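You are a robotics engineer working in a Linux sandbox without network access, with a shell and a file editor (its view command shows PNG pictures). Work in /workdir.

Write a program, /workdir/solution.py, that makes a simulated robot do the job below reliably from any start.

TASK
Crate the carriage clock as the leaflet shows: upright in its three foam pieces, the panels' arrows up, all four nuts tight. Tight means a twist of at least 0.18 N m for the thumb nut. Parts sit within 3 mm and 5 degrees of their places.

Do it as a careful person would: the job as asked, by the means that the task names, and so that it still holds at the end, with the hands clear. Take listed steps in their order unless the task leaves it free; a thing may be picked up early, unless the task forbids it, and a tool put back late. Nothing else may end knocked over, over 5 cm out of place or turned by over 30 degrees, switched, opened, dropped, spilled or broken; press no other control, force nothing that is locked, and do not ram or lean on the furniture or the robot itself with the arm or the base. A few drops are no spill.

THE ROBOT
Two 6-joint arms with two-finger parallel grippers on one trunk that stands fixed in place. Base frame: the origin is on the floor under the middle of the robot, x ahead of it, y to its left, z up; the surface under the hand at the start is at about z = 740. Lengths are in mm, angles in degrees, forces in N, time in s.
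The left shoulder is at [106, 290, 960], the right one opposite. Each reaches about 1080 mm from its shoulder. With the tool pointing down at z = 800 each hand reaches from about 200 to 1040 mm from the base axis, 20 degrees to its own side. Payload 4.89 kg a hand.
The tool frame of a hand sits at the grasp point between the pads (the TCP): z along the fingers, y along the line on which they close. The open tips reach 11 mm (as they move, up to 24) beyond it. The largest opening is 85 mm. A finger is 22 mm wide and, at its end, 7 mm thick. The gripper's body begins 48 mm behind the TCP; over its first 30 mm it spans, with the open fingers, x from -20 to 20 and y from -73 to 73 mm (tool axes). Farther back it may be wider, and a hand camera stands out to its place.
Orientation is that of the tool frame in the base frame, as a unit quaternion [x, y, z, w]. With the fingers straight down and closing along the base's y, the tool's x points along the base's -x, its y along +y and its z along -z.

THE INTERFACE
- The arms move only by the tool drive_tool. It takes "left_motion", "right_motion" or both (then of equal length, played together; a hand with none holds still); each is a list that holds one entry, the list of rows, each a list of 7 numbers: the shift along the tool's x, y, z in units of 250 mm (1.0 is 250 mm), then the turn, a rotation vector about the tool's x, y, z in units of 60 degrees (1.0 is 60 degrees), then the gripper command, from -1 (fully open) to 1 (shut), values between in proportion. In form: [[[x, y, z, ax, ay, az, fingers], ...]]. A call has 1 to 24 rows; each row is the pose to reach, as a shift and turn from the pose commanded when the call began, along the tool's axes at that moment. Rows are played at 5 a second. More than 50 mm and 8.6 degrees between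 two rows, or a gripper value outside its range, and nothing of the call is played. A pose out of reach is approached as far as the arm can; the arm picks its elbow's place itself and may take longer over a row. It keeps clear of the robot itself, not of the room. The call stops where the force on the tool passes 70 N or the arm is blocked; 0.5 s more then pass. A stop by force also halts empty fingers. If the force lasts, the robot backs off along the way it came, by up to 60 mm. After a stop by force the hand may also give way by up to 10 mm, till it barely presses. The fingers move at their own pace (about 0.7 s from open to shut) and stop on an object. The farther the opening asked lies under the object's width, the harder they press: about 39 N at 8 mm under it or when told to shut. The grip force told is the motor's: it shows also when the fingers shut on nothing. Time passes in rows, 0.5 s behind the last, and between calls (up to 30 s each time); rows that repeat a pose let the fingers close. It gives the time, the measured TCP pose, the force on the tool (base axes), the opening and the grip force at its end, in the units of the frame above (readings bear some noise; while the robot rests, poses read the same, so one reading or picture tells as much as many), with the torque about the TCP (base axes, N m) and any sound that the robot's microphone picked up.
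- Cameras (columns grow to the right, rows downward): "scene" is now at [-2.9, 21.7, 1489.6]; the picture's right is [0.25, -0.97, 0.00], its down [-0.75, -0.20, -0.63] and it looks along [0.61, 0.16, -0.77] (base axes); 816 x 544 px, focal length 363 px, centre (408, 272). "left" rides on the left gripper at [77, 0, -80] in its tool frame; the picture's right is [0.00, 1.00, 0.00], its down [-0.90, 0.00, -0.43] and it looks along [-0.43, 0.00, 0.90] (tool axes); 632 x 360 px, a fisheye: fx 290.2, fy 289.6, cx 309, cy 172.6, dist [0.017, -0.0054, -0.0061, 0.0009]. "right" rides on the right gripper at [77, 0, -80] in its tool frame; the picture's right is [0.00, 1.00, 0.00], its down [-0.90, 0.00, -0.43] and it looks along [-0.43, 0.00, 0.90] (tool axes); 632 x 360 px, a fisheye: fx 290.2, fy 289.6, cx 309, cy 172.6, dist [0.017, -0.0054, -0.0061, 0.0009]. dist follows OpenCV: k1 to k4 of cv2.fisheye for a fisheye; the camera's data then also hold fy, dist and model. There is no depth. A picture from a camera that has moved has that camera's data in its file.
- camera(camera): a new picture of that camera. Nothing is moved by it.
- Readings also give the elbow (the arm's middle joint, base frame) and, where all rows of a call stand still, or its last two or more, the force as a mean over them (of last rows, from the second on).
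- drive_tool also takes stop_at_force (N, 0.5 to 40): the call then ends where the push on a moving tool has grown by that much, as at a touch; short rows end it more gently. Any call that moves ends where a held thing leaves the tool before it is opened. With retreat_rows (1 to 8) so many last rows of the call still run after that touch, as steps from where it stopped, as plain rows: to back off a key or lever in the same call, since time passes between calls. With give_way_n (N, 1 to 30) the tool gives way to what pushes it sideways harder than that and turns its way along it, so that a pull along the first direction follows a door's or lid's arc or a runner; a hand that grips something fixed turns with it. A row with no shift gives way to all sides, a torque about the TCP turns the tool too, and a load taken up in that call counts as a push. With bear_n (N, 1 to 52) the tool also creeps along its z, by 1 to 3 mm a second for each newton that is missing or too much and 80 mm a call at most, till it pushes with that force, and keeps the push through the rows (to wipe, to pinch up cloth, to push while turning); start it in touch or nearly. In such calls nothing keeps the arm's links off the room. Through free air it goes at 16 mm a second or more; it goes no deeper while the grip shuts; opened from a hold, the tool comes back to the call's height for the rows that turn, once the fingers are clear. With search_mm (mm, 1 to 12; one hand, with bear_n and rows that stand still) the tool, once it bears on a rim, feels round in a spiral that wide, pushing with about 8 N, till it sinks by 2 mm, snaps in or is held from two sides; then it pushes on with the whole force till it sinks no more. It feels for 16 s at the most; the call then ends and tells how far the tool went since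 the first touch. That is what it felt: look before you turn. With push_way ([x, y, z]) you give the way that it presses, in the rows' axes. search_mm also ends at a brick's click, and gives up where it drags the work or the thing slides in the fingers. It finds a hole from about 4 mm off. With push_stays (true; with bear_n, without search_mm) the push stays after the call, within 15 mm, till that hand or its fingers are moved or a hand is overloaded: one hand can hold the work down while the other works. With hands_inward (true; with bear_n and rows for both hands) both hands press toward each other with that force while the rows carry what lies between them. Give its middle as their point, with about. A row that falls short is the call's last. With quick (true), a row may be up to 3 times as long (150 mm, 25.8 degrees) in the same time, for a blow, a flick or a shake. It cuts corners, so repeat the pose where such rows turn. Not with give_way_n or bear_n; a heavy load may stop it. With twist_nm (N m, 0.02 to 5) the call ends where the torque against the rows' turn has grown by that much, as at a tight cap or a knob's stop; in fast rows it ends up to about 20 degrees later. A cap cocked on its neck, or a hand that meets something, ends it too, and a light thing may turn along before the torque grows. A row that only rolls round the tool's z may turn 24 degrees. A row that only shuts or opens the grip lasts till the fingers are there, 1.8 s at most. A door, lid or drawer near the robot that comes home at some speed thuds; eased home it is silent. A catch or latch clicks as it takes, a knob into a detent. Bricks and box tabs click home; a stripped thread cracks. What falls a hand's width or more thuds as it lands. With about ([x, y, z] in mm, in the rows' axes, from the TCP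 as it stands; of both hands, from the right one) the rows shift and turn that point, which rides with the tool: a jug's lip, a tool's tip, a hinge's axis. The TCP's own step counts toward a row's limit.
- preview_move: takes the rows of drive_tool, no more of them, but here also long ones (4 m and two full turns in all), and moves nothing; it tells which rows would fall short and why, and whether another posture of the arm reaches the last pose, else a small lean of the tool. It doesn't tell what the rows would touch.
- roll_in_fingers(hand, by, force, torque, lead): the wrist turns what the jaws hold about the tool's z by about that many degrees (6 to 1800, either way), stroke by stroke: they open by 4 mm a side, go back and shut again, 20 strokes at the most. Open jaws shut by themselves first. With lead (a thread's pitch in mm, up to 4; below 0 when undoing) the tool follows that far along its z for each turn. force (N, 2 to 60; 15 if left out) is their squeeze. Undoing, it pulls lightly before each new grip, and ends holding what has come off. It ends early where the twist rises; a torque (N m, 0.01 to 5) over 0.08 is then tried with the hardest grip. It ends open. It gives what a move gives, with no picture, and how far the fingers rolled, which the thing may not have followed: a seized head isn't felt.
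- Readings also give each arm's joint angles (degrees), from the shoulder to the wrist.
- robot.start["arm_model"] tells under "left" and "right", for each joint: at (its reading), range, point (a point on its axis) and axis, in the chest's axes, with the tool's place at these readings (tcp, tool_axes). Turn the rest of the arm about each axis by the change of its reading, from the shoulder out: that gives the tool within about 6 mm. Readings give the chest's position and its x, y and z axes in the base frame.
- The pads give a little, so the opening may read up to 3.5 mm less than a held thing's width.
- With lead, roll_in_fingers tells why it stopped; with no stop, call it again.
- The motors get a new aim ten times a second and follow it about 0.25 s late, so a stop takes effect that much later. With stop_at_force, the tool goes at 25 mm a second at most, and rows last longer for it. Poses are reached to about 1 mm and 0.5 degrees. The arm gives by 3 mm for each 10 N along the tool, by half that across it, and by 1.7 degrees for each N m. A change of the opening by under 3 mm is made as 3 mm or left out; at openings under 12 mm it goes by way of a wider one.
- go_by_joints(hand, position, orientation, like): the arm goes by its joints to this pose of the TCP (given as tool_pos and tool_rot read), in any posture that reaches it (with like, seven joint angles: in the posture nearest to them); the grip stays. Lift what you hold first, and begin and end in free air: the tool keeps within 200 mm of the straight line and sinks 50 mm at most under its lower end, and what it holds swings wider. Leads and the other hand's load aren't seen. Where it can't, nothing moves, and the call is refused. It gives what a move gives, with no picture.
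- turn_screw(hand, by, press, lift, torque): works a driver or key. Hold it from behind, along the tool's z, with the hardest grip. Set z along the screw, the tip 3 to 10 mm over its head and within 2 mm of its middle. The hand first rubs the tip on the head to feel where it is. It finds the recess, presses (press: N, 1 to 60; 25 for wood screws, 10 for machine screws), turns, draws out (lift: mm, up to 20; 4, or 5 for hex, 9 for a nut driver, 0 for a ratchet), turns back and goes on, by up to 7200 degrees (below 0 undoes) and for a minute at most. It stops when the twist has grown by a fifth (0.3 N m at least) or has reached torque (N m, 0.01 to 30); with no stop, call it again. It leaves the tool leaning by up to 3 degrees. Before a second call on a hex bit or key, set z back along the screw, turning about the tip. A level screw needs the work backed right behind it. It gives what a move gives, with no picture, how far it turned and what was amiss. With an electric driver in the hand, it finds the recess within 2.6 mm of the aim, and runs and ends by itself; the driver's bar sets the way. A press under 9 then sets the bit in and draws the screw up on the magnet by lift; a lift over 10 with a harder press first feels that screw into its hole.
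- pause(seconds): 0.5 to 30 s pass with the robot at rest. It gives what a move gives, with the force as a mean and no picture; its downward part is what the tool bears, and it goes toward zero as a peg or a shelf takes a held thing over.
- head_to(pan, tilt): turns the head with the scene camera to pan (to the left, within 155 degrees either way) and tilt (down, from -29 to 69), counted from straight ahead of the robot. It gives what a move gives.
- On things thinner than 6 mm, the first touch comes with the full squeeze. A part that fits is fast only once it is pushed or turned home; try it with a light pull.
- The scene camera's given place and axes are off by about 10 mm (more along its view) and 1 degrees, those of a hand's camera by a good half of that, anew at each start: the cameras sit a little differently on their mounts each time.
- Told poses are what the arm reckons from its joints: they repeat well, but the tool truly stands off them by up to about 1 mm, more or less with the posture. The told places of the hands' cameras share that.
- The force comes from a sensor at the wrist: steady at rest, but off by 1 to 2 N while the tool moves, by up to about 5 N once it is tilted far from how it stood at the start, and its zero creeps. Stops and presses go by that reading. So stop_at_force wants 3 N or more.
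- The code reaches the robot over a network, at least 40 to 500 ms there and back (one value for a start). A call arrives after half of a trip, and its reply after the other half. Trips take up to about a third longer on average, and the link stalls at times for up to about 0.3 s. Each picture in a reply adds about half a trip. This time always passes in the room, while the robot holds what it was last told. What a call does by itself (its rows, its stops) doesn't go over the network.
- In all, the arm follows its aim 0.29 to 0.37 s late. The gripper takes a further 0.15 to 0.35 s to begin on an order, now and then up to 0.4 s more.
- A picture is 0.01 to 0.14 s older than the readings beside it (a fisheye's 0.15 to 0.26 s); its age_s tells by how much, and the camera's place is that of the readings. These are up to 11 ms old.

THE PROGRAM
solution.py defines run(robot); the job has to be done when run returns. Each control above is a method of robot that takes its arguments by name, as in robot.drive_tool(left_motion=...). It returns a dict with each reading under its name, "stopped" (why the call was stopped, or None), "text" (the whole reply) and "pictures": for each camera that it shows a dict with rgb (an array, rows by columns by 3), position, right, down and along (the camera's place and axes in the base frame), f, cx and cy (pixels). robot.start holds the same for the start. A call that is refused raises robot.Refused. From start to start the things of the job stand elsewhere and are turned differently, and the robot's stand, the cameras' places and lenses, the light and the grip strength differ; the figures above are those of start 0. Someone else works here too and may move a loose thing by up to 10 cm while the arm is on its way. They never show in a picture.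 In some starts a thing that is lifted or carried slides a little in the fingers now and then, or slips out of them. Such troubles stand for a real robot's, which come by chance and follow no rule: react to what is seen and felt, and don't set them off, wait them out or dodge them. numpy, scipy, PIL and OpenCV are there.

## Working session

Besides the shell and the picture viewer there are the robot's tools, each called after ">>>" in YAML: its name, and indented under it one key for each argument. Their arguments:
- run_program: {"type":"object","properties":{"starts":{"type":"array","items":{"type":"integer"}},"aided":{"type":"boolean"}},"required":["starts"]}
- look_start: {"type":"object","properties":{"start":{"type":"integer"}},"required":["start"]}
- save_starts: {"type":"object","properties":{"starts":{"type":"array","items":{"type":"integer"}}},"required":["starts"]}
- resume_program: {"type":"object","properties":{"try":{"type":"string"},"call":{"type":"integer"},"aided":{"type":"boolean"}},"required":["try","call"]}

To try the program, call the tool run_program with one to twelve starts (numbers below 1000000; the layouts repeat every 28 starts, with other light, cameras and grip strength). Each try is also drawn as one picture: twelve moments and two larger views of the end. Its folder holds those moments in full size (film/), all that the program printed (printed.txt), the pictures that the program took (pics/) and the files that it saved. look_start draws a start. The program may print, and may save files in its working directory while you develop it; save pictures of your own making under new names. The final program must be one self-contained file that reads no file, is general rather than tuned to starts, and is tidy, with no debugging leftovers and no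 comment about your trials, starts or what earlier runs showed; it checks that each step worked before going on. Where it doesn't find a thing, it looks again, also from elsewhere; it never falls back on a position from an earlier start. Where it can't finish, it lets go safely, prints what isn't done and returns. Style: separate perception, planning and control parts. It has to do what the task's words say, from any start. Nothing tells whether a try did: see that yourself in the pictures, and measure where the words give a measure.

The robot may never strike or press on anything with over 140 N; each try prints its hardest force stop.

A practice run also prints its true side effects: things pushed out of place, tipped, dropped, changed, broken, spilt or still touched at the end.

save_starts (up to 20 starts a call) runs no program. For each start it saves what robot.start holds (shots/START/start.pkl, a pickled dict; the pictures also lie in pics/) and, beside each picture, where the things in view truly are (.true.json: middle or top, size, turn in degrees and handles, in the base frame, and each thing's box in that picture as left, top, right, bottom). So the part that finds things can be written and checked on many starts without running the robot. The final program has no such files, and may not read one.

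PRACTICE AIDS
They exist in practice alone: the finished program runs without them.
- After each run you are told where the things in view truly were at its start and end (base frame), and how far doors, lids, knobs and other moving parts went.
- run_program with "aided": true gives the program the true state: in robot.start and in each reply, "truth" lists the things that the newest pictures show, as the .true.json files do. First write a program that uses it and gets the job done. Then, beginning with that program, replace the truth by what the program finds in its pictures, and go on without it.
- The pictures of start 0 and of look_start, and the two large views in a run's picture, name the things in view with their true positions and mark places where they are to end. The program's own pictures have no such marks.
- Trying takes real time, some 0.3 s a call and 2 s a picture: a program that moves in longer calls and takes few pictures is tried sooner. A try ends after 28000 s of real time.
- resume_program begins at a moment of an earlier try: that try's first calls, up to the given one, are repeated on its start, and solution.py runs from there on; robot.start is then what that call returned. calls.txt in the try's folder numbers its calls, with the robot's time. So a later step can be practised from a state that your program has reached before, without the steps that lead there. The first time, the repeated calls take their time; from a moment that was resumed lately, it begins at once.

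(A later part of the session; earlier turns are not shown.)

```bash
cd /workdir && cat src/a_*.py src/b_*.py src/c_*.py
```

```text
import contextlib
import itertools
import math
from collections import Counter
from dataclasses import dataclass, replace
from functools import cached_property, lru_cache

import cv2
import numpy as np
from scipy import ndimage
from scipy.linalg import block_diag
from scipy.spatial import cKDTree
from scipy.spatial.transform import Rotation


# ======================================================================
# Geometry (mm and degrees; a pose is a 4 x 4 matrix)
# ======================================================================

UP = np.array([0.0, 0.0, 1.0])
DOWN = np.diag([-1.0, 1.0, -1.0])     # fingers down, camera on the robot's side


def unit(v):
    v = np.asarray(v, float)
    return v / np.maximum(np.linalg.norm(v, axis=-1, keepdims=True), 1e-9)


def spin(rotvec):
    """Rotation matrix of a rotation vector given in degrees."""
    return Rotation.from_rotvec(np.asarray(rotvec, float), degrees=True).as_matrix()


def rot_x(angle):
    c, s = math.cos(math.radians(angle)), math.sin(math.radians(angle))
    return np.array([[1.0, 0, 0], [0, c, -s], [0, s, c]])


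def rot_y(angle):
    c, s = math.cos(math.radians(angle)), math.sin(math.radians(angle))
    return np.array([[c, 0, s], [0, 1.0, 0], [-s, 0, c]])


def rot_z(angle):
    c, s = math.cos(math.radians(angle)), math.sin(math.radians(angle))
    return np.array([[c, -s, 0], [s, c, 0], [0, 0, 1.0]])


def rotvec_of(rot):
    return Rotation.from_matrix(rot[:3, :3]).as_rotvec(degrees=True)


def pose(position=(0, 0, 0), rot=None):
    T = np.eye(4)
    T[:3, 3] = position
    if rot is not None:
        T[:3, :3] = rot
    return T


def flat_pose(x, y, z, yaw=0.0):
    return pose((x, y, z), rot_z(yaw))


def inv(T):
    return pose(-T[:3, :3].T @ T[:3, 3], T[:3, :3].T)


def poses(positions, rots):
    """A stack of poses."""
    positions, rots = np.asarray(positions, float), np.asarray(rots, float)
    T = np.zeros(np.broadcast_shapes(positions.shape[:-1], rots.shape[:-2]) + (4, 4))
    T[..., :3, :3], T[..., :3, 3], T[..., 3, 3] = rots, positions, 1.0
    return T


def apply(T, points):
    return np.asarray(points, float) @ T[:3, :3].T + T[:3, 3]


def shifted(T, by):
    """The pose moved by a vector of the outer frame."""
    return pose(T[:3, 3] + np.asarray(by, float), T[:3, :3])


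def yaw_of(T):
    return math.degrees(math.atan2(T[1, 0], T[0, 0]))


def tilt_of(T):
    return math.degrees(math.acos(np.clip(T[2, 2], -1, 1)))


def stood_up(T):
    """A pose without its tilt."""
    return flat_pose(*T[:3, 3], yaw_of(T))


def wrap(angle, period=360.0):
    return (angle + period / 2) % period - period / 2


def gap(A, B):
    """Distance and angle between two poses."""
    return (float(np.linalg.norm(A[:3, 3] - B[:3, 3])),
            float(np.linalg.norm(rotvec_of(A[:3, :3].T @ B[:3, :3]))))


def blend(A, B, share):
    turn = rotvec_of(A[:3, :3].T @ B[:3, :3])
    return pose(A[:3, 3] + share * (B[:3, 3] - A[:3, 3]), A[:3, :3] @ spin(share * turn))


def frame_with_z(z, x_hint=(1.0, 0.0, 0.0)):
    """A rotation with the given z axis and its x axis nearest to the hint."""
    z = unit(z)
    x = np.asarray(x_hint, float) - z * np.dot(x_hint, z)
    if np.linalg.norm(x) < 1e-3:
        x = np.cross(z, (0.0, 1.0, 0.1))
    x = unit(x)
    return np.column_stack([x, np.cross(z, x), z])


def box_distance(points, boxes):
    """Distance of each point to the nearest of some axis-aligned boxes, negative inside."""
    middle, half = boxes.mean(1), (boxes[:, 1] - boxes[:, 0]) / 2
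    x, y, z = (np.abs(points[:, k] - middle[:, k, None]) - half[:, k, None] for k in range(3))
    outside = np.sqrt(np.maximum(x, 0) ** 2 + np.maximum(y, 0) ** 2 + np.maximum(z, 0) ** 2)
    return (outside + np.minimum(np.maximum(np.maximum(x, y), z), 0)).min(0)


def grown(boxes, margin):
    return boxes + np.array([[-margin], [margin]])


def within(points, bounds, margin):
    """Which points lie in a box, or within a margin of it."""
    inside = (points > bounds[0] - margin) & (points < bounds[1] + margin)
    return inside[:, 0] & inside[:, 1] & inside[:, 2]


def grid_points(*axes):
    return np.stack(np.meshgrid(*axes, indexing="ij"), -1).reshape(-1, len(axes))


def lean_of(tool):
    """The rotation vector that leans a tool from straight down to where it points."""
    axis = np.cross(-UP, tool[:3, 2])
    return unit(axis) * math.degrees(math.acos(np.clip(-tool[2, 2], -1, 1)))


def heading_of(tool):
    """A tool's turn about its own axis, counted like a yaw: 0 with the camera on the robot's side."""
    return yaw_of(spin(-lean_of(tool)) @ tool[:3, :3] @ DOWN)


def tool_pose(position, heading=0.0, lean=(0.0, 0.0, 0.0)):
    return pose(position, spin(lean) @ rot_z(heading) @ DOWN)


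def backed(tool, distance):
    """A tool pose drawn back along the fingers."""
    return tool @ pose((0.0, 0.0, -distance))
from a_geometry import *


# ======================================================================
# Shapes of the parts and of the hand
# ======================================================================

class Shape:
    """A rigid shape made of blocks (x0, x1, y0, y1, z0, z1), less some cut-outs.

    It holds boxes that hide things, solids for clearance tests, and points along its
    edges for matching with pictures. Rings (x, y, z, radius, facing) are circular edges
    of a face that looks up (1) or down (-1), a hole's with a negative radius;
    rods (x, y, z0, z1, radius) are upright cylinders, seen by their outline.
    Points lie a step apart, but no edge has fewer than least.
    """

    def __init__(self, blocks=(), cuts=(), rings=(), rods=(), extras=(), step=3.0, least=2):
        self.boxes = np.zeros((0, 2, 3))
        self.ridges = []          # straight convex edges: both ends and the normal of one face
        self._rows = []
        if len(blocks):
            self._add_blocks(np.reshape(blocks, (-1, 3, 2)), np.reshape(cuts, (-1, 3, 2)), step, least)
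        for x, y, z, radius, facing in rings:
            for a in np.linspace(0, 2 * np.pi, int(max(12, 7 * radius / step)), endpoint=False):
                c, s = math.cos(a), math.sin(a)
                wall = (c, s, 0) if radius > 0 else facing * UP
                self._add_point((x + radius * c, y + radius * s, z), (-s, c, 0), facing * UP, wall, (99, 99), 0)
        for x, y, z0, z1, radius in rods:
            for z, side in itertools.product(np.arange(z0 + 1, z1, step), (-radius, radius)):
                self._add_point((x, y, z), UP, 0 * UP, 0 * UP, (99, 99), side)
        rows = np.array(self._rows)
        self.points, self.tangents = rows[:, 0:3], rows[:, 3:6]
        self.normals = rows[:, 6:12].reshape(-1, 2, 3)
        self.face_widths, self.bulge = rows[:, 12:14], rows[:, 14]
        self.samples = np.random.default_rng(0).permutation(np.flatnonzero(self.bulge == 0))
        self.solids = np.concatenate([self.boxes, np.reshape(extras, (-1, 3, 2)).transpose(0, 2, 1)])
        self.screens = self.boxes if len(blocks) else self.solids
        self.bounds = np.array([self.solids[:, 0].min(0), self.solids[:, 1].max(0)])
        self.corners = grid_points(*self.bounds.T)
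        self.hull = np.concatenate([grid_points(*box.T) for box in self.solids])
        self.centre = self.bounds.mean(0)
        self.radius = float(np.linalg.norm(self.bounds[1] - self.centre))
        inner = (self.points - 2.5 * self.normals.sum(1))[self.samples]
        self.inner = inner[box_distance(inner, self.solids) < 0]

    def _add_point(self, point, tangent, normal_a, normal_b, widths, bulge):
        self._rows.append([*point, *tangent, *normal_a, *normal_b, *widths, bulge])

    def _add_blocks(self, blocks, cuts, step, least):
        planes = [np.unique(np.concatenate([blocks[:, k].ravel(), cuts[:, k].ravel()])) for k in range(3)]
        middles = np.stack(np.meshgrid(*[(p[1:] + p[:-1]) / 2 for p in planes], indexing="ij"), -1)

        def covered(boxes):
            inside = (middles[..., None, :] > boxes[:, :, 0]) & (middles[..., None, :] < boxes[:, :, 1])
            return inside.all(-1).any(-1)

        full = covered(blocks) & ~covered(cuts)
        self.boxes = self._merge_cells(full.copy(), planes)
        for axis in range(3):
            order = [axis, (axis + 1) % 3, (axis + 2) % 3]
            self._add_edges(np.pad(full, 1).transpose(order), [planes[k] for k in order], np.eye(3)[order], step, least)

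    @staticmethod
    def _merge_cells(left, planes):
        boxes = []
        while left.any():
            lo = np.argwhere(left)[0]
            hi = lo + 1
            for axis in range(3):
                while hi[axis] < left.shape[axis]:
                    wider = hi + np.eye(3, dtype=int)[axis]
                    if not left[tuple(map(slice, lo, wider))].all():
                        break
                    hi = wider
            left[tuple(map(slice, lo, hi))] = False
            boxes.append([[planes[k][end[k]] for k in range(3)] for end in (lo, hi)])
        return np.array(boxes, float)

    def _add_edges(self, full, planes, axes, step, least):
        """Edges along axes[0] lie where one or three of the four cells round a grid line are solid."""
        for j, k in itertools.product(range(len(planes[1])), range(len(planes[2]))):
            around = full[1:-1, j:j + 2, k:k + 2]
            start = 0
            for pattern, run in itertools.groupby(map(tuple, around.reshape(-1, 4))):
                first, start = start, start + len(list(run))
                if sum(pattern) not in (1, 3):
                    continue
                convex = sum(pattern) == 1
                a, b = divmod(pattern.index(convex), 2)
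                sign = -1 if convex else 1
                normals = sign * (2 * a - 1) * axes[1], sign * (2 * b - 1) * axes[2]
                cells = full[first + 1]
                widths = (self._face_width(cells[j] != cells[j + 1], planes[2], k, b),
                          self._face_width(cells[:, k] != cells[:, k + 1], planes[1], j, a))
                lo, hi = planes[0][first], planes[0][start]
                if convex:
                    self.ridges.append([np.array([t, planes[1][j], planes[2][k]]) @ axes for t in (lo, hi)] + [normals[0]])
                count = int(max(least, round((hi - lo) / step)))
                for t in np.linspace(lo, hi, 2 * count + 1)[1::2]:
                    point = np.array([t, planes[1][j], planes[2][k]]) @ axes
                    self._add_point(point, axes[0], *normals, widths, 0)

    @staticmethod
    def _face_width(is_face, plane, index, upward):
        end = index
        while is_face[end + upward]:
            end += 1 if upward else -1
        return abs(plane[end] - plane[index])


def block(length, width, z0, z1, x=0.0, y=0.0):
    return (x - length / 2, x + length / 2, y - width / 2, y + width / 2, z0, z1)


TABLE_Z = 740.0
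CORNERS = [(-1, -1), (1, -1), (1, 1), (-1, 1)]
ROD_OFFSET = 68.0
ROD_XY = [(ROD_OFFSET * a, ROD_OFFSET * b) for a, b in CORNERS]
DECK_Z = 26.0
ROD_TOP_Z = 172.0
NUT_HEIGHT = 16.0


def foam(height, cuts):
    notches = [block(23, 23, 0, height, 63 * a, 63 * b) for a, b in CORNERS]
    return Shape([block(126, 126, 0, height)], notches + cuts)


# Each part has its origin in the middle of its underside (a post: in its middle).
SHAPES = {
    "base": Shape([block(170, 170, 16, DECK_Z)]
                  + [block(40, 40, 0, 16, 64 * a, 64 * b) for a, b in CORNERS]
                  + [block(104, 10, DECK_Z, 34, y=79 * a) for a in (-1, 1)]
                  + [block(10, 104, DECK_Z, 34, x=79 * a) for a in (-1, 1)],
                  rings=[(x, y, ROD_TOP_Z, -2.8, 1) for x, y in ROD_XY],
                  rods=[(x, y, DECK_Z + 10, ROD_TOP_Z - 3, 2.8) for x, y in ROD_XY],
                  extras=[block(6, 6, DECK_Z, ROD_TOP_Z, x, y) for x, y in ROD_XY]),
    "cradle": foam(34, [block(51, 51, 12, 34)]),
    "collar": foam(54, [block(51, 51, 0, 54)]),
    "pad": foam(20, [block(30, 36, 0, 20, x=30 * a) for a in (-1, 1)]),
    "clock": Shape([block(47, 47, 0.9, 6), block(44.6, 44.6, 6, 62.5), block(47, 47, 62.5, 66.8)],
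                   extras=[block(44, 44, 0, 1), block(30, 6, 66.8, 75)]),
    "post": Shape([block(30, 30, -55, 55)],
                  [block(8, 8, -55, 55), block(12, 8, -55, 55, x=15), block(8, 12, -55, 55, y=15)]),
    "panel": Shape([block(116, 6, 0, 109)]),
    "top": Shape([block(170, 170, 0, 6), block(90, 18, 6, 20)], rings=[(x, y, 6, -4.2, 1) for x, y in ROD_XY]),
    "bar": Shape([block(170, 24, 0, 12)], rings=[(ROD_OFFSET * a, 0, 12, -4.2, 1) for a in (-1, 1)]),
    "nut": Shape(rings=[(0, 0, NUT_HEIGHT, 13.6, 1), (0, 0, NUT_HEIGHT, -3.0, 1), (0, 0, 5, 13.6, -1),
                        (0, 0, 0, 8.5, -1), (0, 0, 0, -3.0, -1)],
                 rods=[(0, 0, 6, NUT_HEIGHT, 13.6), (0, 0, 0, 4, 8.5)],
                 extras=[block(*size, 5, NUT_HEIGHT) for size in ((26, 7), (23, 13), (13, 23), (7, 26))]
                 + [block(12, 12, 0, 5)], step=2.5),
    "pegboard": Shape([block(110, 110, 0, 8)], extras=[block(6, 6, 8, 26, 34 * a, 34 * b) for a, b in CORNERS]),
    "rack": Shape([block(150, 150, 0, 6)]),
}
# A held panel is seen edge on, so that only its short edges tell where it is.
HELD_SHAPES = {"panel": Shape([block(116, 6, 0, 109)], least=14)}
# The turns upside down that leave a shape the same.
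END_OVER_END = pose(rot=rot_z(90) @ rot_x(180))
FLIPS = {"post": END_OVER_END,
         **{kind: pose(2 * SHAPES[kind].centre, rot_x(180)) for kind in ("collar", "pad", "panel", "bar")}}


def tip_reach(opening):
    """How far the finger tips reach beyond the TCP; they swing on a four-bar linkage."""
    return -32.6 + math.sqrt(57.15 ** 2 - (min(opening, 86) / 2 - 5.2) ** 2)


def both_fingers(blocks):
    return blocks + [(x0, x1, -y1, -y0, z0, z1) for x0, x1, y0, y1, z0, z1 in blocks]


@lru_cache(maxsize=None)
def hand_shape(opening):
    """Fingers, links, body and camera in the tool frame, for an opening in whole mm."""
    half, tip = opening / 2, tip_reach(opening)
    links = [(-11, 11, half, half + 7.5, tip - 42, tip),
             (-11, 11, half, half + 14, tip - 44, tip - 9),
             (-14, 14, half, half + 31, tip - 62, tip - 44),
             (-19, 19, min(half + 2, 20), (half + 104) / 2, -70, tip - 58),
             (-19, 19, 0, 73, -105, -66)]
    body = [block(40, 50, -105, -48), block(76, 44, -190, -100), block(44, 76, -190, -100),
            block(62, 62, -190, -100), (-56, -30, -16, 16, -125, -87),
            (30, 64, -6, 6, -134, -108), (62, 100, -15, 15, -125, -88)]
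    return Shape(both_fingers(links) + body, step=5.0)


def pad_shape(opening):
    """The two grey finger pads as the hand's own camera sees them."""
    half, tip = opening / 2, tip_reach(opening)
    return Shape(both_fingers([(-10.8, 10.8, half + 0.1, half + 6.9, tip - 38.2, tip - 3.4)]), step=1.5)


@dataclass(eq=False)
class Body:
    """A shape at a pose T: in the base frame, in the frame of the body it sits on, or in a hand's tool frame."""
< truncated lines 361-499 >
...ed_property
    def edge_maps(self):
        """For eight directions: how near each pixel is to a colour edge of that direction (0 to 255)."""
        smooth = cv2.GaussianBlur(np.sqrt(self.rgb.astype(np.float32) + 20) * 24, (0, 0), 1.0)
        dx, dy = cv2.Sobel(smooth, cv2.CV_32F, 1, 0), cv2.Sobel(smooth, cv2.CV_32F, 0, 1)
        xx, yy, xy = (dx * dx).sum(2), (dy * dy).sum(2), (dx * dy).sum(2)
        across, strength = 0.5 * np.arctan2(2 * xy, xx - yy), np.sqrt(np.hypot(xx - yy, 2 * xy))
        edges = cv2.Canny(*[(strength * f(across)).astype(np.int16) for f in (np.cos, np.sin)], 25, 50, L2gradient=True)
        maps = []
        for k in range(8):
            along = (edges > 0) & (np.abs(wrap(np.degrees(across) + 90 - 22.5 * k, 180)) < 20)
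            distance = cv2.distanceTransform((~along).astype(np.uint8), cv2.DIST_L2, 3)
            maps.append((255 / (1 + (distance / 2.0) ** 2)).astype(np.uint8))
        return np.array(maps)

    @cached_property
    def clear(self):
        """Mask of the pixels that are neither outside the lens's circle nor covered by the fingers."""
        width, height = self.lens.size
        pixels = grid_points(np.arange(0, height, 4) + 1.5, np.arange(0, width, 4) + 1.5)[:, ::-1]
        eye = self.mount.T[:3, 3]
        far = eye + 250 * self.lens.rays(pixels) @ self.mount.T[:3, :3].T
        free = self.lens.covers(pixels, 2) & ~rays_blocked(far, eye, grown(self.finger_boxes, 1.0))
        return np.kron(free.reshape(-(-height // 4), -1), np.ones((4, 4), bool))[:height, :width]

    def project(self, points):
        camera = self.camera.astype(points.dtype)
        return self.lens.project((points - camera[:3, 3]) @ camera[:3, :3])

    def cells(self, pixels):
        """Row and column indices of pixel positions; those beyond the picture fall on its rim."""
        return tuple(np.clip(np.rint(pixels[..., k]).astype(int), 0, self.lens.size[k] - 1) for k in (1, 0))

    def edge_nearness(self, pixels, along):
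        direction = np.rint(np.arctan2(along[..., 1], along[..., 0]) * (8 / np.pi)).astype(int) % 8
        return self.edge_maps[(direction, *self.cells(pixels))] / np.float32(255)

    def hits_plane(self, pixels, z):
        camera = self.camera
        rays = self.lens.rays(pixels) @ camera[:3, :3].T
        return camera[:3, 3] + rays * ((z - camera[2, 3]) / np.minimum(rays[..., 2:], -1e-3))


def sample(image, pixels):
    """Bilinear look-up of an image at an array of pixel positions."""
    flat = np.asarray(pixels, np.float32).reshape(-1, 2)
    padded = np.resize(flat, (max(1, -(-len(flat) // 1024)), 1024, 2))
    values = cv2.remap(image, padded, None, cv2.INTER_LINEAR, borderMode=cv2.BORDER_REPLICATE)
    return values.reshape(-1, *image.shape[2:])[:len(flat)].reshape(*pixels.shape[:-1], *image.shape[2:])


def rays_blocked(starts, eye, boxes, skip=1.5):
    """Which of the lines from the starts to the eye pass through any of the boxes."""
    way = (eye - starts).astype(np.float32)
    length = np.linalg.norm(way, axis=1, keepdims=True)
    slope = length / np.where(np.abs(way) < 1e-4, 1e-4, way)
    starts, boxes = starts.astype(np.float32), boxes.astype(np.float32)
    near, far = np.float32(skip), length
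    for k in range(3):
        a = (boxes[:, 0, k] - starts[:, k, None]) * slope[:, k, None]
        b = (boxes[:, 1, k] - starts[:, k, None]) * slope[:, k, None]
        near, far = np.maximum(near, np.minimum(a, b)), np.minimum(far, np.maximum(a, b))
    return (near < far).any(1)


def hidden(points, view, bodies, fingers=None):
    """Which points the view cannot see for the bodies and, if a margin is given for them, its own fingers."""
    eye = view.camera[:3, 3]
    blocked = np.zeros(len(points), bool)
    if not len(points):
        return blocked
    middle = points.mean(0)
    way, reach = middle - eye, np.linalg.norm(points - middle, axis=1).max()
    screens = [] if fingers is None else [(view.tool, grown(view.finger_boxes, fingers))]
    for body in bodies:
        T = body.pose_in(view)
        offset = apply(T, body.shape.centre) - eye
        along = np.clip(offset @ way / (way @ way), 0, 1)
        if np.linalg.norm(offset - along * way) < body.shape.radius + reach * along + 5:
            screens.append((T, body.shape.screens))
    for T, boxes in screens:
        back = inv(T)
        blocked |= rays_blocked(apply(back, points), apply(back, eye), boxes)
    return blocked


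def visible_edges(body, view, others, spacing=2.5):
    """Edge points of a body that a view shows well: indices, places, pixels and pixel normals."""
    shape, T, eye = body.shape, body.pose_in(view), view.camera[:3, 3]
    sight = apply(inv(T), eye) - shape.points
    distance = np.linalg.norm(sight, axis=1)
    sight /= distance[:, None]
    scale = view.lens.focal[0] / distance
    facing = np.einsum("nij,nj->ni", shape.normals, sight)
    thin = (facing.min(1) > 0) & ((facing * shape.face_widths).min(1) * scale < 3.0)
    across = np.cross(shape.tangents, sight)
    usable = ((facing.max(1) > 0.03) | (shape.bulge != 0)) & ~thin & (np.linalg.norm(across, axis=1) > 0.25)
    index = np.flatnonzero(usable)
    index = index[::max(1, int(spacing / (3.0 * scale.mean())))]
    local = shape.points[index] + shape.bulge[index, None] * unit(across[index])
    points = apply(T, local)
    pixels = view.project(points)
    keep = view.lens.covers(pixels)
    probes = apply(T, local + 0.4 * shape.normals[index].sum(1))[keep]
    screens = [body] + [other for other in others if other is not body]
    keep[keep] = ~hidden(probes, view, screens, {"fingers": None, "panel": 1.0 - 1.3 * body.on_hand}.get(body.kind, 1.0))
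    index, points, pixels = index[keep], points[keep], pixels[keep]
    along = unit(view.project(points + 0.5 * shape.tangents[index] @ T[:3, :3].T) - pixels)
    return index, points, pixels, along[:, ::-1] * (-1, 1)


def find_steps(view, pixels, normals, reach):
    """The three best colour steps across each edge point: offsets (pixels) and strengths."""
    offsets = np.arange(-reach - 2, reach + 2.1, 0.5)
    lines = pixels[:, None] + offsets[:, None] * normals[:, None]
    along = (normals[:, ::-1] * (-1, 1))[:, None]
    strips = [sample(view.rgb, lines + t * along).astype(np.float32) for t in (-1.3, 0.0, 1.3)]
    profile = (strips[0] + strips[1] + strips[2]) / 3
    slope = np.linalg.norm(ndimage.gaussian_filter1d(profile, 1.3, axis=1, order=1), axis=2) * 2
    sideways = np.linalg.norm(ndimage.gaussian_filter1d(strips[2] - strips[0], 1.3, axis=1), axis=2) / 2.6
    before, middle, after = slope[:, 2:-4], slope[:, 3:-3], slope[:, 4:-2]
    strength = (middle - 1.2 * sideways[:, 3:-3]) / np.sqrt((profile[:, 3:-3].mean(2) + 25) / 150)
    strength = np.where((middle > before) & (middle >= after), np.maximum(strength, 0), 0)
    fine = offsets[3:-3] + 0.25 * (after - before) / np.maximum(2 * middle - before - after, 1e-3)
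    best = np.argsort(-strength * np.exp(-0.5 * (offsets[3:-3] / (reach + 1)) ** 2), axis=1)[:, :3]
    return np.take_along_axis(fine, best, 1), np.take_along_axis(strength, best, 1)


def step_weight(strength):
    return strength ** 2 / (strength ** 2 + 6.0 ** 2)


@dataclass
class EdgeMatch:
    """Colour steps found near the edges of one body in one view."""
    body: Body
    view: View
    index: np.ndarray
    points: np.ndarray
    gradient: np.ndarray     # pixels across the edge for each mm that its point moves
    offsets: np.ndarray
    strengths: np.ndarray

    def agreement(self, tolerance=1.0):
        return (step_weight(self.strengths) * np.exp(-0.5 * (self.offsets / tolerance) ** 2)).max(1)


def match_edges(body, view, others, reach):
    index, points, pixels, normals = visible_edges(body, view, others)
    if len(index) < 3:
        return None
    moved = view.project(points[:, None] + 0.1 * np.eye(3))
    gradient = np.einsum("nkj,nj->nk", moved - pixels[:, None], normals) / 0.1
    return EdgeMatch(body, view, index, points, gradient, *find_steps(view, pixels, normals, reach))


def twist_pose(twist):
    return pose(twist[:3], spin(twist[3:]))


def twist_between(A, B):
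    D = inv(A) @ B
    return np.concatenate([D[:3, 3], rotvec_of(D)])


def twist_rows(T, points, gradient):
    """How pixel offsets change with a small shift (mm) and turn (degrees) of the frame T."""
    local = gradient @ T[:3, :3]
    return np.hstack([local, np.radians(np.cross(apply(inv(T), points), local))])


# How far a pose is expected to lie from its first guess: x, y, z (mm), then turns (degrees).
RESTING = (30, 30, 0.5, 0.05, 0.05, 20)
FREE = (20, 20, 20, 20, 20, 20)
MOUNT_SPREAD = (5, 5, 5, 1, 1, 1)
ARM_SPREAD = (0.25, 0.25, 0.25, 0.03, 0.03, 0.03)


def fit(free, views, others=(), fixed=(), reaches=(8, 5, 3, 2), arm_spread=None):
    """Move bodies and mounts until the bodies' edges lie on colour steps in the views.

    free maps each body or mount to its expected spread (or covariance). Fixed bodies are matched but stay;
    the others only hide things. With arm_spread each view's pose may give a little, too.
    Sets each body's support: the share of its visible edges that the pictures confirm.
    """
    free = dict(free)
    bodies = [b for b in free if isinstance(b, Body)] + list(fixed)
    screens = bodies + [b for b in others if b not in bodies]
    if arm_spread is not None:
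        free.update({view: arm_spread for view in views})
    name = {item: "tool" if isinstance(item, View) else "T" for item in free}
    guess = {item: getattr(item, name[item]).copy() for item in free}
    column = {item: 6 * k for k, item in enumerate(free)}
    stiffness = block_diag(*[np.linalg.inv(np.diag(np.square(s, dtype=float)) if np.ndim(s) == 1 else s)
                             for s in free.values()])

    def matches_at(reach):
        pairs = [(b, v) for v in views for b in bodies if b.only_in in (None, v)]
        return [m for m in (match_edges(b, v, screens, reach) for b, v in pairs) if m]

    for reach in reaches:
        terms = []
        for m in matches_at(reach):
            frames = [(m.body, m.body.pose_in(m.view), 1), (m.view.mount, m.view.camera, -1)]
            if not m.body.on_hand:
                frames.append((m.view, m.view.tool, -1))
            if m.body.sits_on:
                frames.append((m.body.sits_on, m.body.sits_on.T, 1))
            frames = [f for f in frames if f[0] in free]
            if frames:
                terms.append((m, np.concatenate([column[item] + np.arange(6) for item, _, _ in frames]),
                              np.hstack([sign * twist_rows(T, m.points, m.gradient) for _, T, sign in frames])))
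        away = np.concatenate([twist_between(guess[item], getattr(item, name[item])) for item in free])
        step = np.zeros(len(away))
        for scale in np.geomspace(0.7 * reach, max(0.6, 0.2 * reach), 4):
            H, b = stiffness.copy(), -stiffness @ away
            for m, columns, J in terms:
                misfit = (m.offsets - (J @ step[columns])[:, None]) / scale
                weights = step_weight(m.strengths) * np.exp(-0.5 * misfit ** 2)
                pick = np.arange(len(J)), weights.argmax(1)
                weighted = J.T * weights[pick]
                H[np.ix_(columns, columns)] += weighted @ J
                b[columns] += weighted @ m.offsets[pick]
            step = np.linalg.solve(H, b)
        for item, k in column.items():
            setattr(item, name[item], getattr(item, name[item]) @ twist_pose(step[k:k + 6]))

    matches = matches_at(2)
    for body in bodies:
        votes = np.concatenate([m.agreement() for m in matches if m.body is body] + [np.zeros(5)])
        body.support = float(votes.mean())
    return matches


@lru_cache(maxsize=64)
def sight_table(shape):
    """For each sample of a shape's edges, and each way from it to a cell of a cube: does the shape leave it free?"""
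    pick = shape.samples[:400]
    probes = np.repeat(shape.points[pick] + 0.4 * shape.normals[pick].sum(1), 9 ** 3, axis=0)
    ways = np.tile(grid_points(*[np.arange(-4, 5)] * 3), (len(pick), 1))
    return ~rays_blocked(probes, probes + 100 * ways, shape.screens).reshape(len(pick), 9, 9, 9)


def edge_votes(shape, candidates, view, count=48, mask=None):
    """For a stack of poses: summed edge nearness of the edge points that a view would show, and their number."""
    pick = shape.samples[:count]
    local = (inv(view.camera) @ candidates).astype(np.float32)
    turn = local[:, :3, :3].transpose(0, 2, 1)
    points = shape.points[pick].astype(np.float32) @ turn + local[:, None, :3, 3]
    sights = -points @ local[:, :3, :3]
    cells = np.rint(4 * sights / np.abs(sights).max(-1, keepdims=True)).astype(int) + 4
    seen = sight_table(shape)[(np.arange(len(pick)), *np.moveaxis(cells, -1, 0))]
    seen &= np.maximum(*[np.einsum("npk,pk->np", sights, shape.normals[pick, side]) for side in range(2)]) > 0
    pixels = view.lens.project(points)
    along = view.lens.project(points + shape.tangents[pick].astype(np.float32) @ turn) - pixels
    seen &= (view.clear if mask is None else mask)[view.cells(pixels)]
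    return (view.edge_nearness(pixels, along) * seen).sum(1), seen.sum(1)


def colour_share(points, views, colour):
    """For each set of points in a stack: how often the views show them in a colour, of the times they can."""
    hits, seen = 0, 1e-3
    for view in views:
        cells = view.cells(view.project(points.astype(np.float32)))
        hits = hits + (view.mask(colour)[cells] & view.clear[cells]).sum(-1)
        seen = seen + view.clear[cells].sum(-1)
    return hits / seen


def calibrate_tint(views):
    """The commonest light tint under the cameras is the bench mat's."""
    tints = []
    for view in views:
        spots = grid_points(np.arange(480, 680, 8.0), view.camera[1, 3] + np.arange(-250, 250, 8.0), [TABLE_Z])
        cells = view.cells(view.project(spots))
        tints.append(view.tints[cells][view.clear[cells]])
    tints = np.vstack(tints)
    levels = np.arange(-0.3, 0.2, 0.01)
    counts = ndimage.gaussian_filter(np.histogram2d(*tints[tints[:, 2] > 4.4, :2].T, levels)[0], 2)
    views[0].mount.tint[:2] = levels[list(np.unravel_index(counts.argmax(), counts.shape))] + 0.005


def calibrate_on_fingers(views):
    """Set the mount of one hand's camera so that the finger pads fall on their pictures."""
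    mount = views[0].mount
    pads = [Body("fingers", pose(), True, pad_shape(view.opening), only_in=view) for view in views]
    shifts = grid_points(np.arange(-12, 12.1, 1.5), np.arange(-12, 12.1, 1.5), np.arange(-18, 18.1, 2))
    shifts = shifts @ mount.T[:3, :3].T
    votes = sum(edge_votes(pad.shape, view.tool @ poses(-shifts, np.eye(3)), view, 80, np.ones_like(view.clear))[0]
                for pad, view in zip(pads, views))
    mount.T = shifted(mount.T, shifts[votes.argmax()])
    fit({mount: MOUNT_SPREAD}, views, fixed=pads, reaches=(6, 4, 3, 2))
    for view in views:
        del view.clear
    return pads
```

```bash
cd /workdir && cat src/d_*.py
```

```text
from c_camera import *


# ======================================================================
# Perception: finding the parts
# ======================================================================

def picture_lines(view):
    """The straight edges in a picture, as pairs of rays in the camera's frame."""
    focal, middle = view.lens.focal[0], np.array([440.0, 250.0])
    flat = grid_points(np.arange(2 * middle[1]), np.arange(2 * middle[0]))[:, ::-1] - middle
    source = view.lens.project(np.column_stack([flat, np.full(len(flat), focal)]).astype(np.float32))
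    straight = cv2.remap(view.rgb, source.reshape(int(2 * middle[1]), -1, 2), None, cv2.INTER_LINEAR)
    detector = cv2.createLineSegmentDetector()
    found = [detector.detect((np.sqrt(straight[..., k] + 12.0) * 15.5).astype(np.uint8))[0] for k in (0, 2)]
    ends = np.concatenate([f.reshape(-1, 2, 2) for f in found if f is not None] + [np.zeros((0, 2, 2))]) - middle
    rays = unit(np.concatenate([ends, np.full((len(ends), 2, 1), focal)], 2))
    long = np.linalg.norm(rays[:, 0] - rays[:, 1], axis=1) * focal > 12
    return rays[long & view.clear[view.cells(view.lens.project(rays.mean(1)))]]


def points_along(lines, count):
    shares = np.linspace(0, 1, 2 * count + 1)[1::2, None]
    return lines[:, :1] * (1 - shares) + lines[:, 1:] * shares


def line_votes(lines, views):
    """How many of the views show an edge along each line in space."""
    points = points_along(lines.astype(np.float32), 6)
    votes = np.zeros(len(lines))
    for view in views:
        pixels = view.project(points)
        nearness = view.edge_nearness(pixels, np.gradient(pixels, axis=1)) * view.clear[view.cells(pixels)]
        votes += np.clip(2.5 * nearness.mean(1) - 1, 0, 1)
    return votes


def space_lines(views):
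    """Straight edges over the bench, as pairs of points: each is cut by two views and confirmed by more."""
    eyes = np.array([view.camera[:3, 3] for view in views])
    rays = [picture_lines(view) @ view.camera[:3, :3].T for view in views]
    normals = [unit(np.cross(r[:, 0], r[:, 1])) for r in rays]
    found = []
    for a, eye in enumerate(eyes):
        near = np.argsort(np.linalg.norm(eyes - eye, axis=1))[1:10]
        lines, owners = [np.zeros((0, 2, 3))], [np.zeros(0, int)]
        for b in near[:5]:
            slopes = np.einsum("aek,bk->abe", rays[a], normals[b])
            ranges = (normals[b] @ (eyes[b] - eye))[:, None] / np.where(np.abs(slopes) > 0.06, slopes, np.inf)
            heights = eye[2] + ranges * rays[a][:, None, :, 2]
            i, j = np.nonzero(((ranges > 100) & (ranges < 800) & (heights > TABLE_Z - 6)).all(2))
            cut = eye + ranges[i, j, :, None] * rays[a][i]
            way = rays[b][j, 1] - rays[b][j, 0]
            shares = np.einsum("nek,nk->ne", unit(cut - eyes[b]) - rays[b][j, :1], way) / (way * way).sum(1)[:, None]
            overlap = np.diff(np.clip(shares, 0, 1))[:, 0] > 0.4 * np.maximum(np.ptp(shares, axis=1), 1)
            lines.append(cut[overlap])
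            owners.append(i[overlap])
        lines, owners = np.concatenate(lines), np.concatenate(owners)
        votes = line_votes(lines, [views[b] for b in near])
        order = np.argsort(-votes)
        best = order[np.unique(owners[order], return_index=True)[1]]
        found += [(votes[k], lines[k]) for k in best if votes[k] > min(2.4, 0.7 * len(near))]
    lines = np.array([line for _, line in sorted(found, key=lambda f: -f[0])]).reshape(-1, 2, 3)
    return lines[distinct(np.hstack([lines.mean(1), np.abs(lines[:, 1] - lines[:, 0]) / 2]), 3.0)]


def distinct(points, radius):
    """Indices of the points that have no earlier one within a radius."""
    pairs = cKDTree(points).query_pairs(radius, output_type="ndarray")
    return np.setdiff1d(np.arange(len(points)), pairs[:, 1])


@dataclass
class Look:
    """How a kind of thing looks, how many there are, and on what heights over the bench it is kept."""
    count: int
    colour: str
    rests: tuple = (0.0,)
    spread: tuple = RESTING
    mark: tuple = None       # a box that is white on one side only: the dial, the label
    doubt: float = 0.03      # how much merit a wrong pose can gain from reflections and shadows
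    gleam: float = 0.0       # and how much more right before the camera


LOOKS = {
    "base": Look(1, "plywood"),
    "cradle": Look(1, "black"),
    "collar": Look(1, "white"),
    "pad": Look(1, "pink"),
    "clock": Look(1, "brass", mark=block(24, 0, 26, 50, y=-22.5), doubt=0.12, gleam=0.09),
    "top": Look(1, "plywood", mark=block(76, 30, 6, 6, y=-32)),
    "bar": Look(2, "mahogany"),
    "post": Look(4, "pine", (0.0, 8.0)),
    "panel": Look(4, "plywood", (6.0,), (8, 8, 0.7, 4, 0.5, 5)),
    "rack": Look(1, "plywood"),
    "pegboard": Look(1, "plywood"),
    "nut": Look(4, "red", doubt=0.07),
}
LIKELY, SURE = 0.45, 0.58      # merits of a find


def frames_along(ways, hints):
    """Rotations with their x along the ways and their y nearest to the hints."""
    x = unit(ways)
    y = unit(hints - x * (x * hints).sum(-1, keepdims=True))
    return np.stack([x, y, np.cross(x, y)], -1)


def place_all(stack, points):
    return points @ stack[:, :3, :3].transpose(0, 2, 1) + stack[:, None, :3, 3]


def guesses_on_lines(shape, lines, roll_step):
    """Poses that lay an edge of a shape along a line, from one of its ends."""
    ridges = np.array(shape.ridges)
    ridges = np.concatenate([ridges, ridges[:, [1, 0, 2]]])
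    lines = np.concatenate([lines, lines[:, ::-1]])
    sizes, lengths = (np.linalg.norm(a[:, 1] - a[:, 0], axis=1) for a in (ridges, lines))
    i, j = np.nonzero((sizes > 22) & (lengths[:, None] > 0.45 * sizes) & (lengths[:, None] < sizes + 8))
    ours = frames_along(ridges[:, 1] - ridges[:, 0], ridges[:, 2]).transpose(0, 2, 1)
    theirs = frames_along(lines[:, 1] - lines[:, 0], np.array([0.01, 0.0, 1.0]))
    for roll in range(0, 360, roll_step):
        rots = (theirs @ rot_x(roll))[i] @ ours[j]
        yield poses(lines[i, 0] - np.einsum("nab,nb->na", rots, ridges[j, 0]), rots)


def guesses_for_nuts(views, highest):
    """Poses of a nut, flat and tipped, wherever the views agree on red."""
    eyes = np.array([view.camera[:3, 3] for view in views])
    spots = [np.zeros((0, 3))]
    for view in views:
        pixels = np.argwhere(cv2.erode((view.mask("red") & view.clear).astype(np.uint8), np.ones((5, 5))))[::5, ::-1]
        spots += [view.hits_plane(pixels, z) for z in np.arange(TABLE_Z + 7, highest + 15, 7)]
    spots = np.unique(np.rint(np.concatenate(spots) / 3.5), axis=0) * 3.5
    spots = spots[np.linalg.norm(spots[:, None, :2] - eyes[:, :2], axis=2).min(1) < 300]
    spots = spots[colour_share(spots[:, None] + grid_points((-5, 5), (-5, 5), (0,)), views, "red") > 0.6]
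    for tip, heading in [(0, 0)] + list(itertools.product(range(25, 180, 22), range(0, 360, 30))):
        rot = rot_z(heading) @ rot_y(tip)
        yield poses(spots - rot @ SHAPES["nut"].centre, rot)


def heights_of(shape, stack):
    """How far a shape's lowest corner lies over the bench in each pose."""
    return (stack[:, 2, :3] @ shape.hull.T).min(1) + stack[:, 2, 3] - TABLE_Z


def is_upright(T):
    return T[..., 2, 2] > math.cos(math.radians(8))


def set_down(kind, stack):
    """Poses that are nearly those of a thing as it is kept, made so exactly; and which these are."""
    shape, rests = SHAPES[kind], np.array(LOOKS[kind].rests)
    if kind in FLIPS:
        stack = np.where(stack[:, 2:3, 2:3] < 0, stack @ FLIPS[kind], stack)
    misfit = stack[:, 2, 3, None] + shape.bounds[0, 2] - TABLE_Z - rests
    kept = is_upright(stack) & (np.abs(misfit).min(1) < 9)
    level = stack.copy()
    level[:, :3, :3] = frames_along(stack[:, :3, 0] * (1, 1, 0), np.cross(UP, stack[:, :3, 0]))
    level[:, :3, 3] += (stack[:, :3, :3] - level[:, :3, :3]) @ (shape.bounds[1] * UP)
    level[:, 2, 3] = TABLE_Z + rests[np.abs(misfit).argmin(1)] - shape.bounds[0, 2]
    return np.where(kept[:, None, None], level, stack), kept


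def inside_share(points, bodies, margin):
    """For each set of points in a stack: the share that lies in the bodies, or within a margin of them."""
    flat = points.reshape(-1, 3)
    inside = np.zeros(len(flat), bool)
    for body in bodies:
        local = apply(inv(body.world), flat)
        near = within(local, body.shape.bounds, margin)
        inside[near] |= box_distance(local[near], body.shape.solids) < margin
    return inside.reshape(points.shape[:-1]).mean(-1)


def climb(body, views, spread, rounds=(1.0, 0.6, 0.3), count=300, riders=()):
    """Move a body to the pose with the most edge votes among random ones around it, ever nearer."""
    random = np.random.default_rng(1)
    pivot = pose(body.shape.centre)
    shapes = [(body.shape, pose())] + [(rider.shape, rider.T) for rider in riders]
    for scale in rounds:
        twists = random.normal(size=(count, 6)) * spread * scale * (np.arange(count) > 0)[:, None]
        moves = pivot @ poses(twists[:, :3], spin(twists[:, 3:])) @ inv(pivot)
        votes = sum(edge_votes(shape, body.pose_in(view) @ moves @ T, view, 90)[0]
                    for view in views for shape, T in shapes)
        body.T = body.T @ moves[votes.argmax()]


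def best_views(body, views, count):
    """The nearest of the views that show most of a body; where its colour is missing, something may hide it."""
    def worth(view):
        cells = view.cells(view.project(apply(body.world, body.shape.inner[:20])))
        shown = view.clear[cells] * (0.6 + 0.4 * view.mask(LOOKS[body.kind].colour)[cells])
        return shown.mean() / np.linalg.norm(body.centre - view.camera[:3, 3])
    return sorted(views, key=worth, reverse=True)[:count]


def shown_share(body, view, others):
    """How much of a body a view should show."""
    points = apply(body.world, body.shape.inner[:30])
    others = [other for other in others if other is not body]
    return (view.clear[view.cells(view.project(points))] & ~hidden(points, view, others)).mean()


def seen_share(points, colour, views, others):
    """Like colour_share for one set of points, without those that other bodies hide."""
    hits, seen = 0, 3
    for view in views:
        cells = view.cells(view.project(points))
        shown = view.clear[cells] & ~hidden(points, view, others)
        hits, seen = hits + (view.mask(colour)[cells] & shown).sum(), seen + shown.sum()
    return hits / seen


def merit(body, views, others, colour_needed=0.77):
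    """How well edges and colour speak for a body that was just fitted."""
    points = apply(body.pose_in(views[0]), body.shape.inner[:60])
    others = [other for other in others if other is not body]
    return body.support * min(1.0, seen_share(points, LOOKS[body.kind].colour, views, others) / colour_needed)


def groove_contrast(post, views):
    """How much a standing post's upper end differs, where its two grooves should be, from the wood beside them."""
    top = post.shape.bounds[1, 2] * np.sign(post.T[2, 2])
    spots = apply(post.T, [[(12, aside, top) for aside in (0, -8, 8)], [(aside, 12, top) for aside in (0, -8, 8)]])
    tints = np.array([sample(view.tints, view.project(spots)) for view in views])
    return np.abs(tints[:, :, :1] - tints[:, :, 1:]).sum(-1).min(-1).sum(-1).mean()


def turn_right_way(body, views, others, handicap=0.0):
    """Of the quarter turns about a body's own axis, take the one that its grooves or marks speak for."""
    mark = LOOKS[body.kind].mark
    if body.kind != "post" and not mark:
        return
    others = [other for other in others if other is not body]
    turns = [Body(body.kind, body.world @ pose(rot=rot_z(turn))) for turn in range(0, 360, 90)]
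    worth = []
    for turned in turns:
        fit({}, views, others, [turned], reaches=())
        worth.append(turned.support - handicap * bool(worth))
        if mark:
            spots = apply(turned.T, grid_points(*[np.linspace(*ends, 4) for ends in np.reshape(mark, (3, 2))]))
            plain = seen_share(spots, LOOKS[body.kind].colour, views, others + [turned])
            worth[-1] += seen_share(spots, "paper", views, others + [turned]) - plain
        elif abs(turned.T[2, 2]) > 0.9:
            worth[-1] += 0.05 * groove_contrast(turned, views)
    best = int(np.argmax(worth))
    body.T, body.support = body.T @ pose(rot=rot_z(90 * best)), turns[best].support


class Finder:
    """Finds things in a set of views; a find that was doubted before has to be so much the better."""

    def __init__(self, views, doubted=()):
        self.views, self.doubted = views, doubted
        self.lines = space_lines(views)
        self._edges = {}

    def unexplained(self, view, known):
        """Mask of the pixels that a view shows, and on which no edge of a known body lies."""
        taken = np.zeros(view.clear.shape, np.uint8)
        for body in known:
            if (body, view) not in self._edges:
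                self._edges[body, view] = view.cells(visible_edges(body, view, ())[2])
            taken[self._edges[body, view]] = 1
        return view.clear & (cv2.dilate(taken, np.ones((5, 5))) == 0)

    def promise(self, kind, stack, known, count):
        """For each pose: how many of its edges the views show, above all those views that show its colour."""
        shape, votes, seen = SHAPES[kind], np.zeros(len(stack)), np.full(len(stack), count / 2)
        points = place_all(stack, shape.inner[:count // 4])
        for view in self.views:
            near = np.linalg.norm(stack[:, :2, 3] - view.camera[:2, 3], axis=1) < 340
            weight = colour_share(points[near], [view], LOOKS[kind].colour)
            more = edge_votes(shape, stack[near], view, count, self.unexplained(view, known))
            votes[near] += more[0] * weight
            seen[near] += more[1] * (0.3 + 0.7 * weight)
        return votes / seen

    def guesses(self, kind, known, anyhow):
        """Likely poses, the best first: as things are kept, or lying anyhow and anywhere."""
        shape, colour = SHAPES[kind], LOOKS[kind].colour
        highest = 190 if anyhow else 20
        tumbles = anyhow or kind in ("post", "nut")
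        if kind == "nut":
            stacks = guesses_for_nuts(self.views, TABLE_Z + highest)
        else:
            points = points_along(self.lines, 4)
            around = points[:, None] + grid_points((-4, 4), (-4, 4), (0,))[:, None]
            fresh = inside_share(points, known, 3.0) < 0.7
            fresh &= colour_share(around, self.views, colour).max(1) > 0.4
            stacks = guesses_on_lines(shape, self.lines[fresh], 15 if tumbles else 90)
        likely = []
        for stack in stacks:
            stack, kept = set_down(kind, stack)
            heights = heights_of(shape, stack)
            stack = stack[kept | tumbles & (heights > -5) & (heights < highest)]
            likely.append(stack)
        stack = np.concatenate(likely)
        stack = stack[np.unique(np.rint(self.signature(shape, stack) / 3), axis=0, return_index=True)[1]]
        stack = stack[np.argsort(-self.promise(kind, stack, known, 24))[:6000]]
        free = inside_share(place_all(stack, shape.inner[:16]), known, -1.0) < 0.2
        stack = stack[np.argsort(-self.promise(kind, stack, known, 96) * free)[:1500]]
        return stack[distinct(self.signature(shape, stack), 5.0)]

    @staticmethod
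    def signature(shape, stack):
        """Numbers that are alike for poses that fill the same room."""
        arms = stack[:, :3, :3] * (shape.bounds[1] - shape.centre)
        spread = (arms @ arms.transpose(0, 2, 1))[:, [0, 1, 2, 0, 0, 1], [0, 1, 2, 1, 2, 2]] / shape.radius
        twist = (np.abs(arms[:, :2]).sum(2) if shape.ridges else np.zeros((len(stack), 0)))
        return np.hstack([place_all(stack, shape.centre[None])[:, 0], spread, twist])

    def settle(self, body, known, colour_needed=0.77, handicap=0.0):
        """Fit a guess to the views; tells its merit."""
        views = best_views(body, self.views, 6)
        for reaches in ((5, 3), (3, 2)):
            level, kept = set_down(body.kind, body.T[None])
            body.T = level[0]
            spread = LOOKS[body.kind].spread if kept[0] else FREE
            if reaches[0] > 3:
                climb(body, views, np.minimum(spread, (4, 4, 4, 3, 3, 3)))
            else:
                turn_right_way(body, views, known, handicap)
            fit({body: spread}, views, known, reaches=reaches)
        return merit(body, views, known, colour_needed)

    def distrust(self, body):
        """What speaks against a find: that it reaches into the bench, or was doubted before."""
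        points = apply(body.T, body.shape.inner[:40])[None]
        doubts = sum(inside_share(points, [other], 3.0)[0] > 0.6 for other in self.doubted if other.kind == body.kind)
        return 0.1 * doubts + 0.04 * max(0.0, -4 - heights_of(body.shape, body.T[None])[0])

    def find(self, kind, count, known, least, anyhow=False):
        """Up to so many bodies of a kind that are not among the known ones and have some merit."""
        tried = []

        def clashes(body, bodies):
            return inside_share(apply(body.T, body.shape.inner[:40])[None], bodies, 0.5)[0] > 0.25

        for T in self.guesses(kind, known, anyhow):
            sure = [body for worth, body in tried if worth > SURE]
            if len(sure) >= count and len(tried) > count + 1 or len(tried) > 8 + 3 * count:
                break
            body = Body(kind, T)
            if not clashes(body, sure):
                tried.append((self.settle(body, known + sure) - self.distrust(body), body))
        found = []
        self.tried = tried  # dev
        for worth, body in sorted(tried, key=lambda t: -t[0]):
            if worth > least and len(found) < count and not clashes(body, known + found):
                found.append(body)
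                body.worth = worth  # dev
        return found

    def add_missing(self, bodies, kinds, least, anyhow=False):
        """Add to a list of bodies what it lacks of some kinds."""
        for kind in kinds:
            lacking = LOOKS[kind].count - sum(body.kind == kind for body in bodies)
            if lacking > 0:
                bodies += self.find(kind, lacking, bodies, least, anyhow)
```

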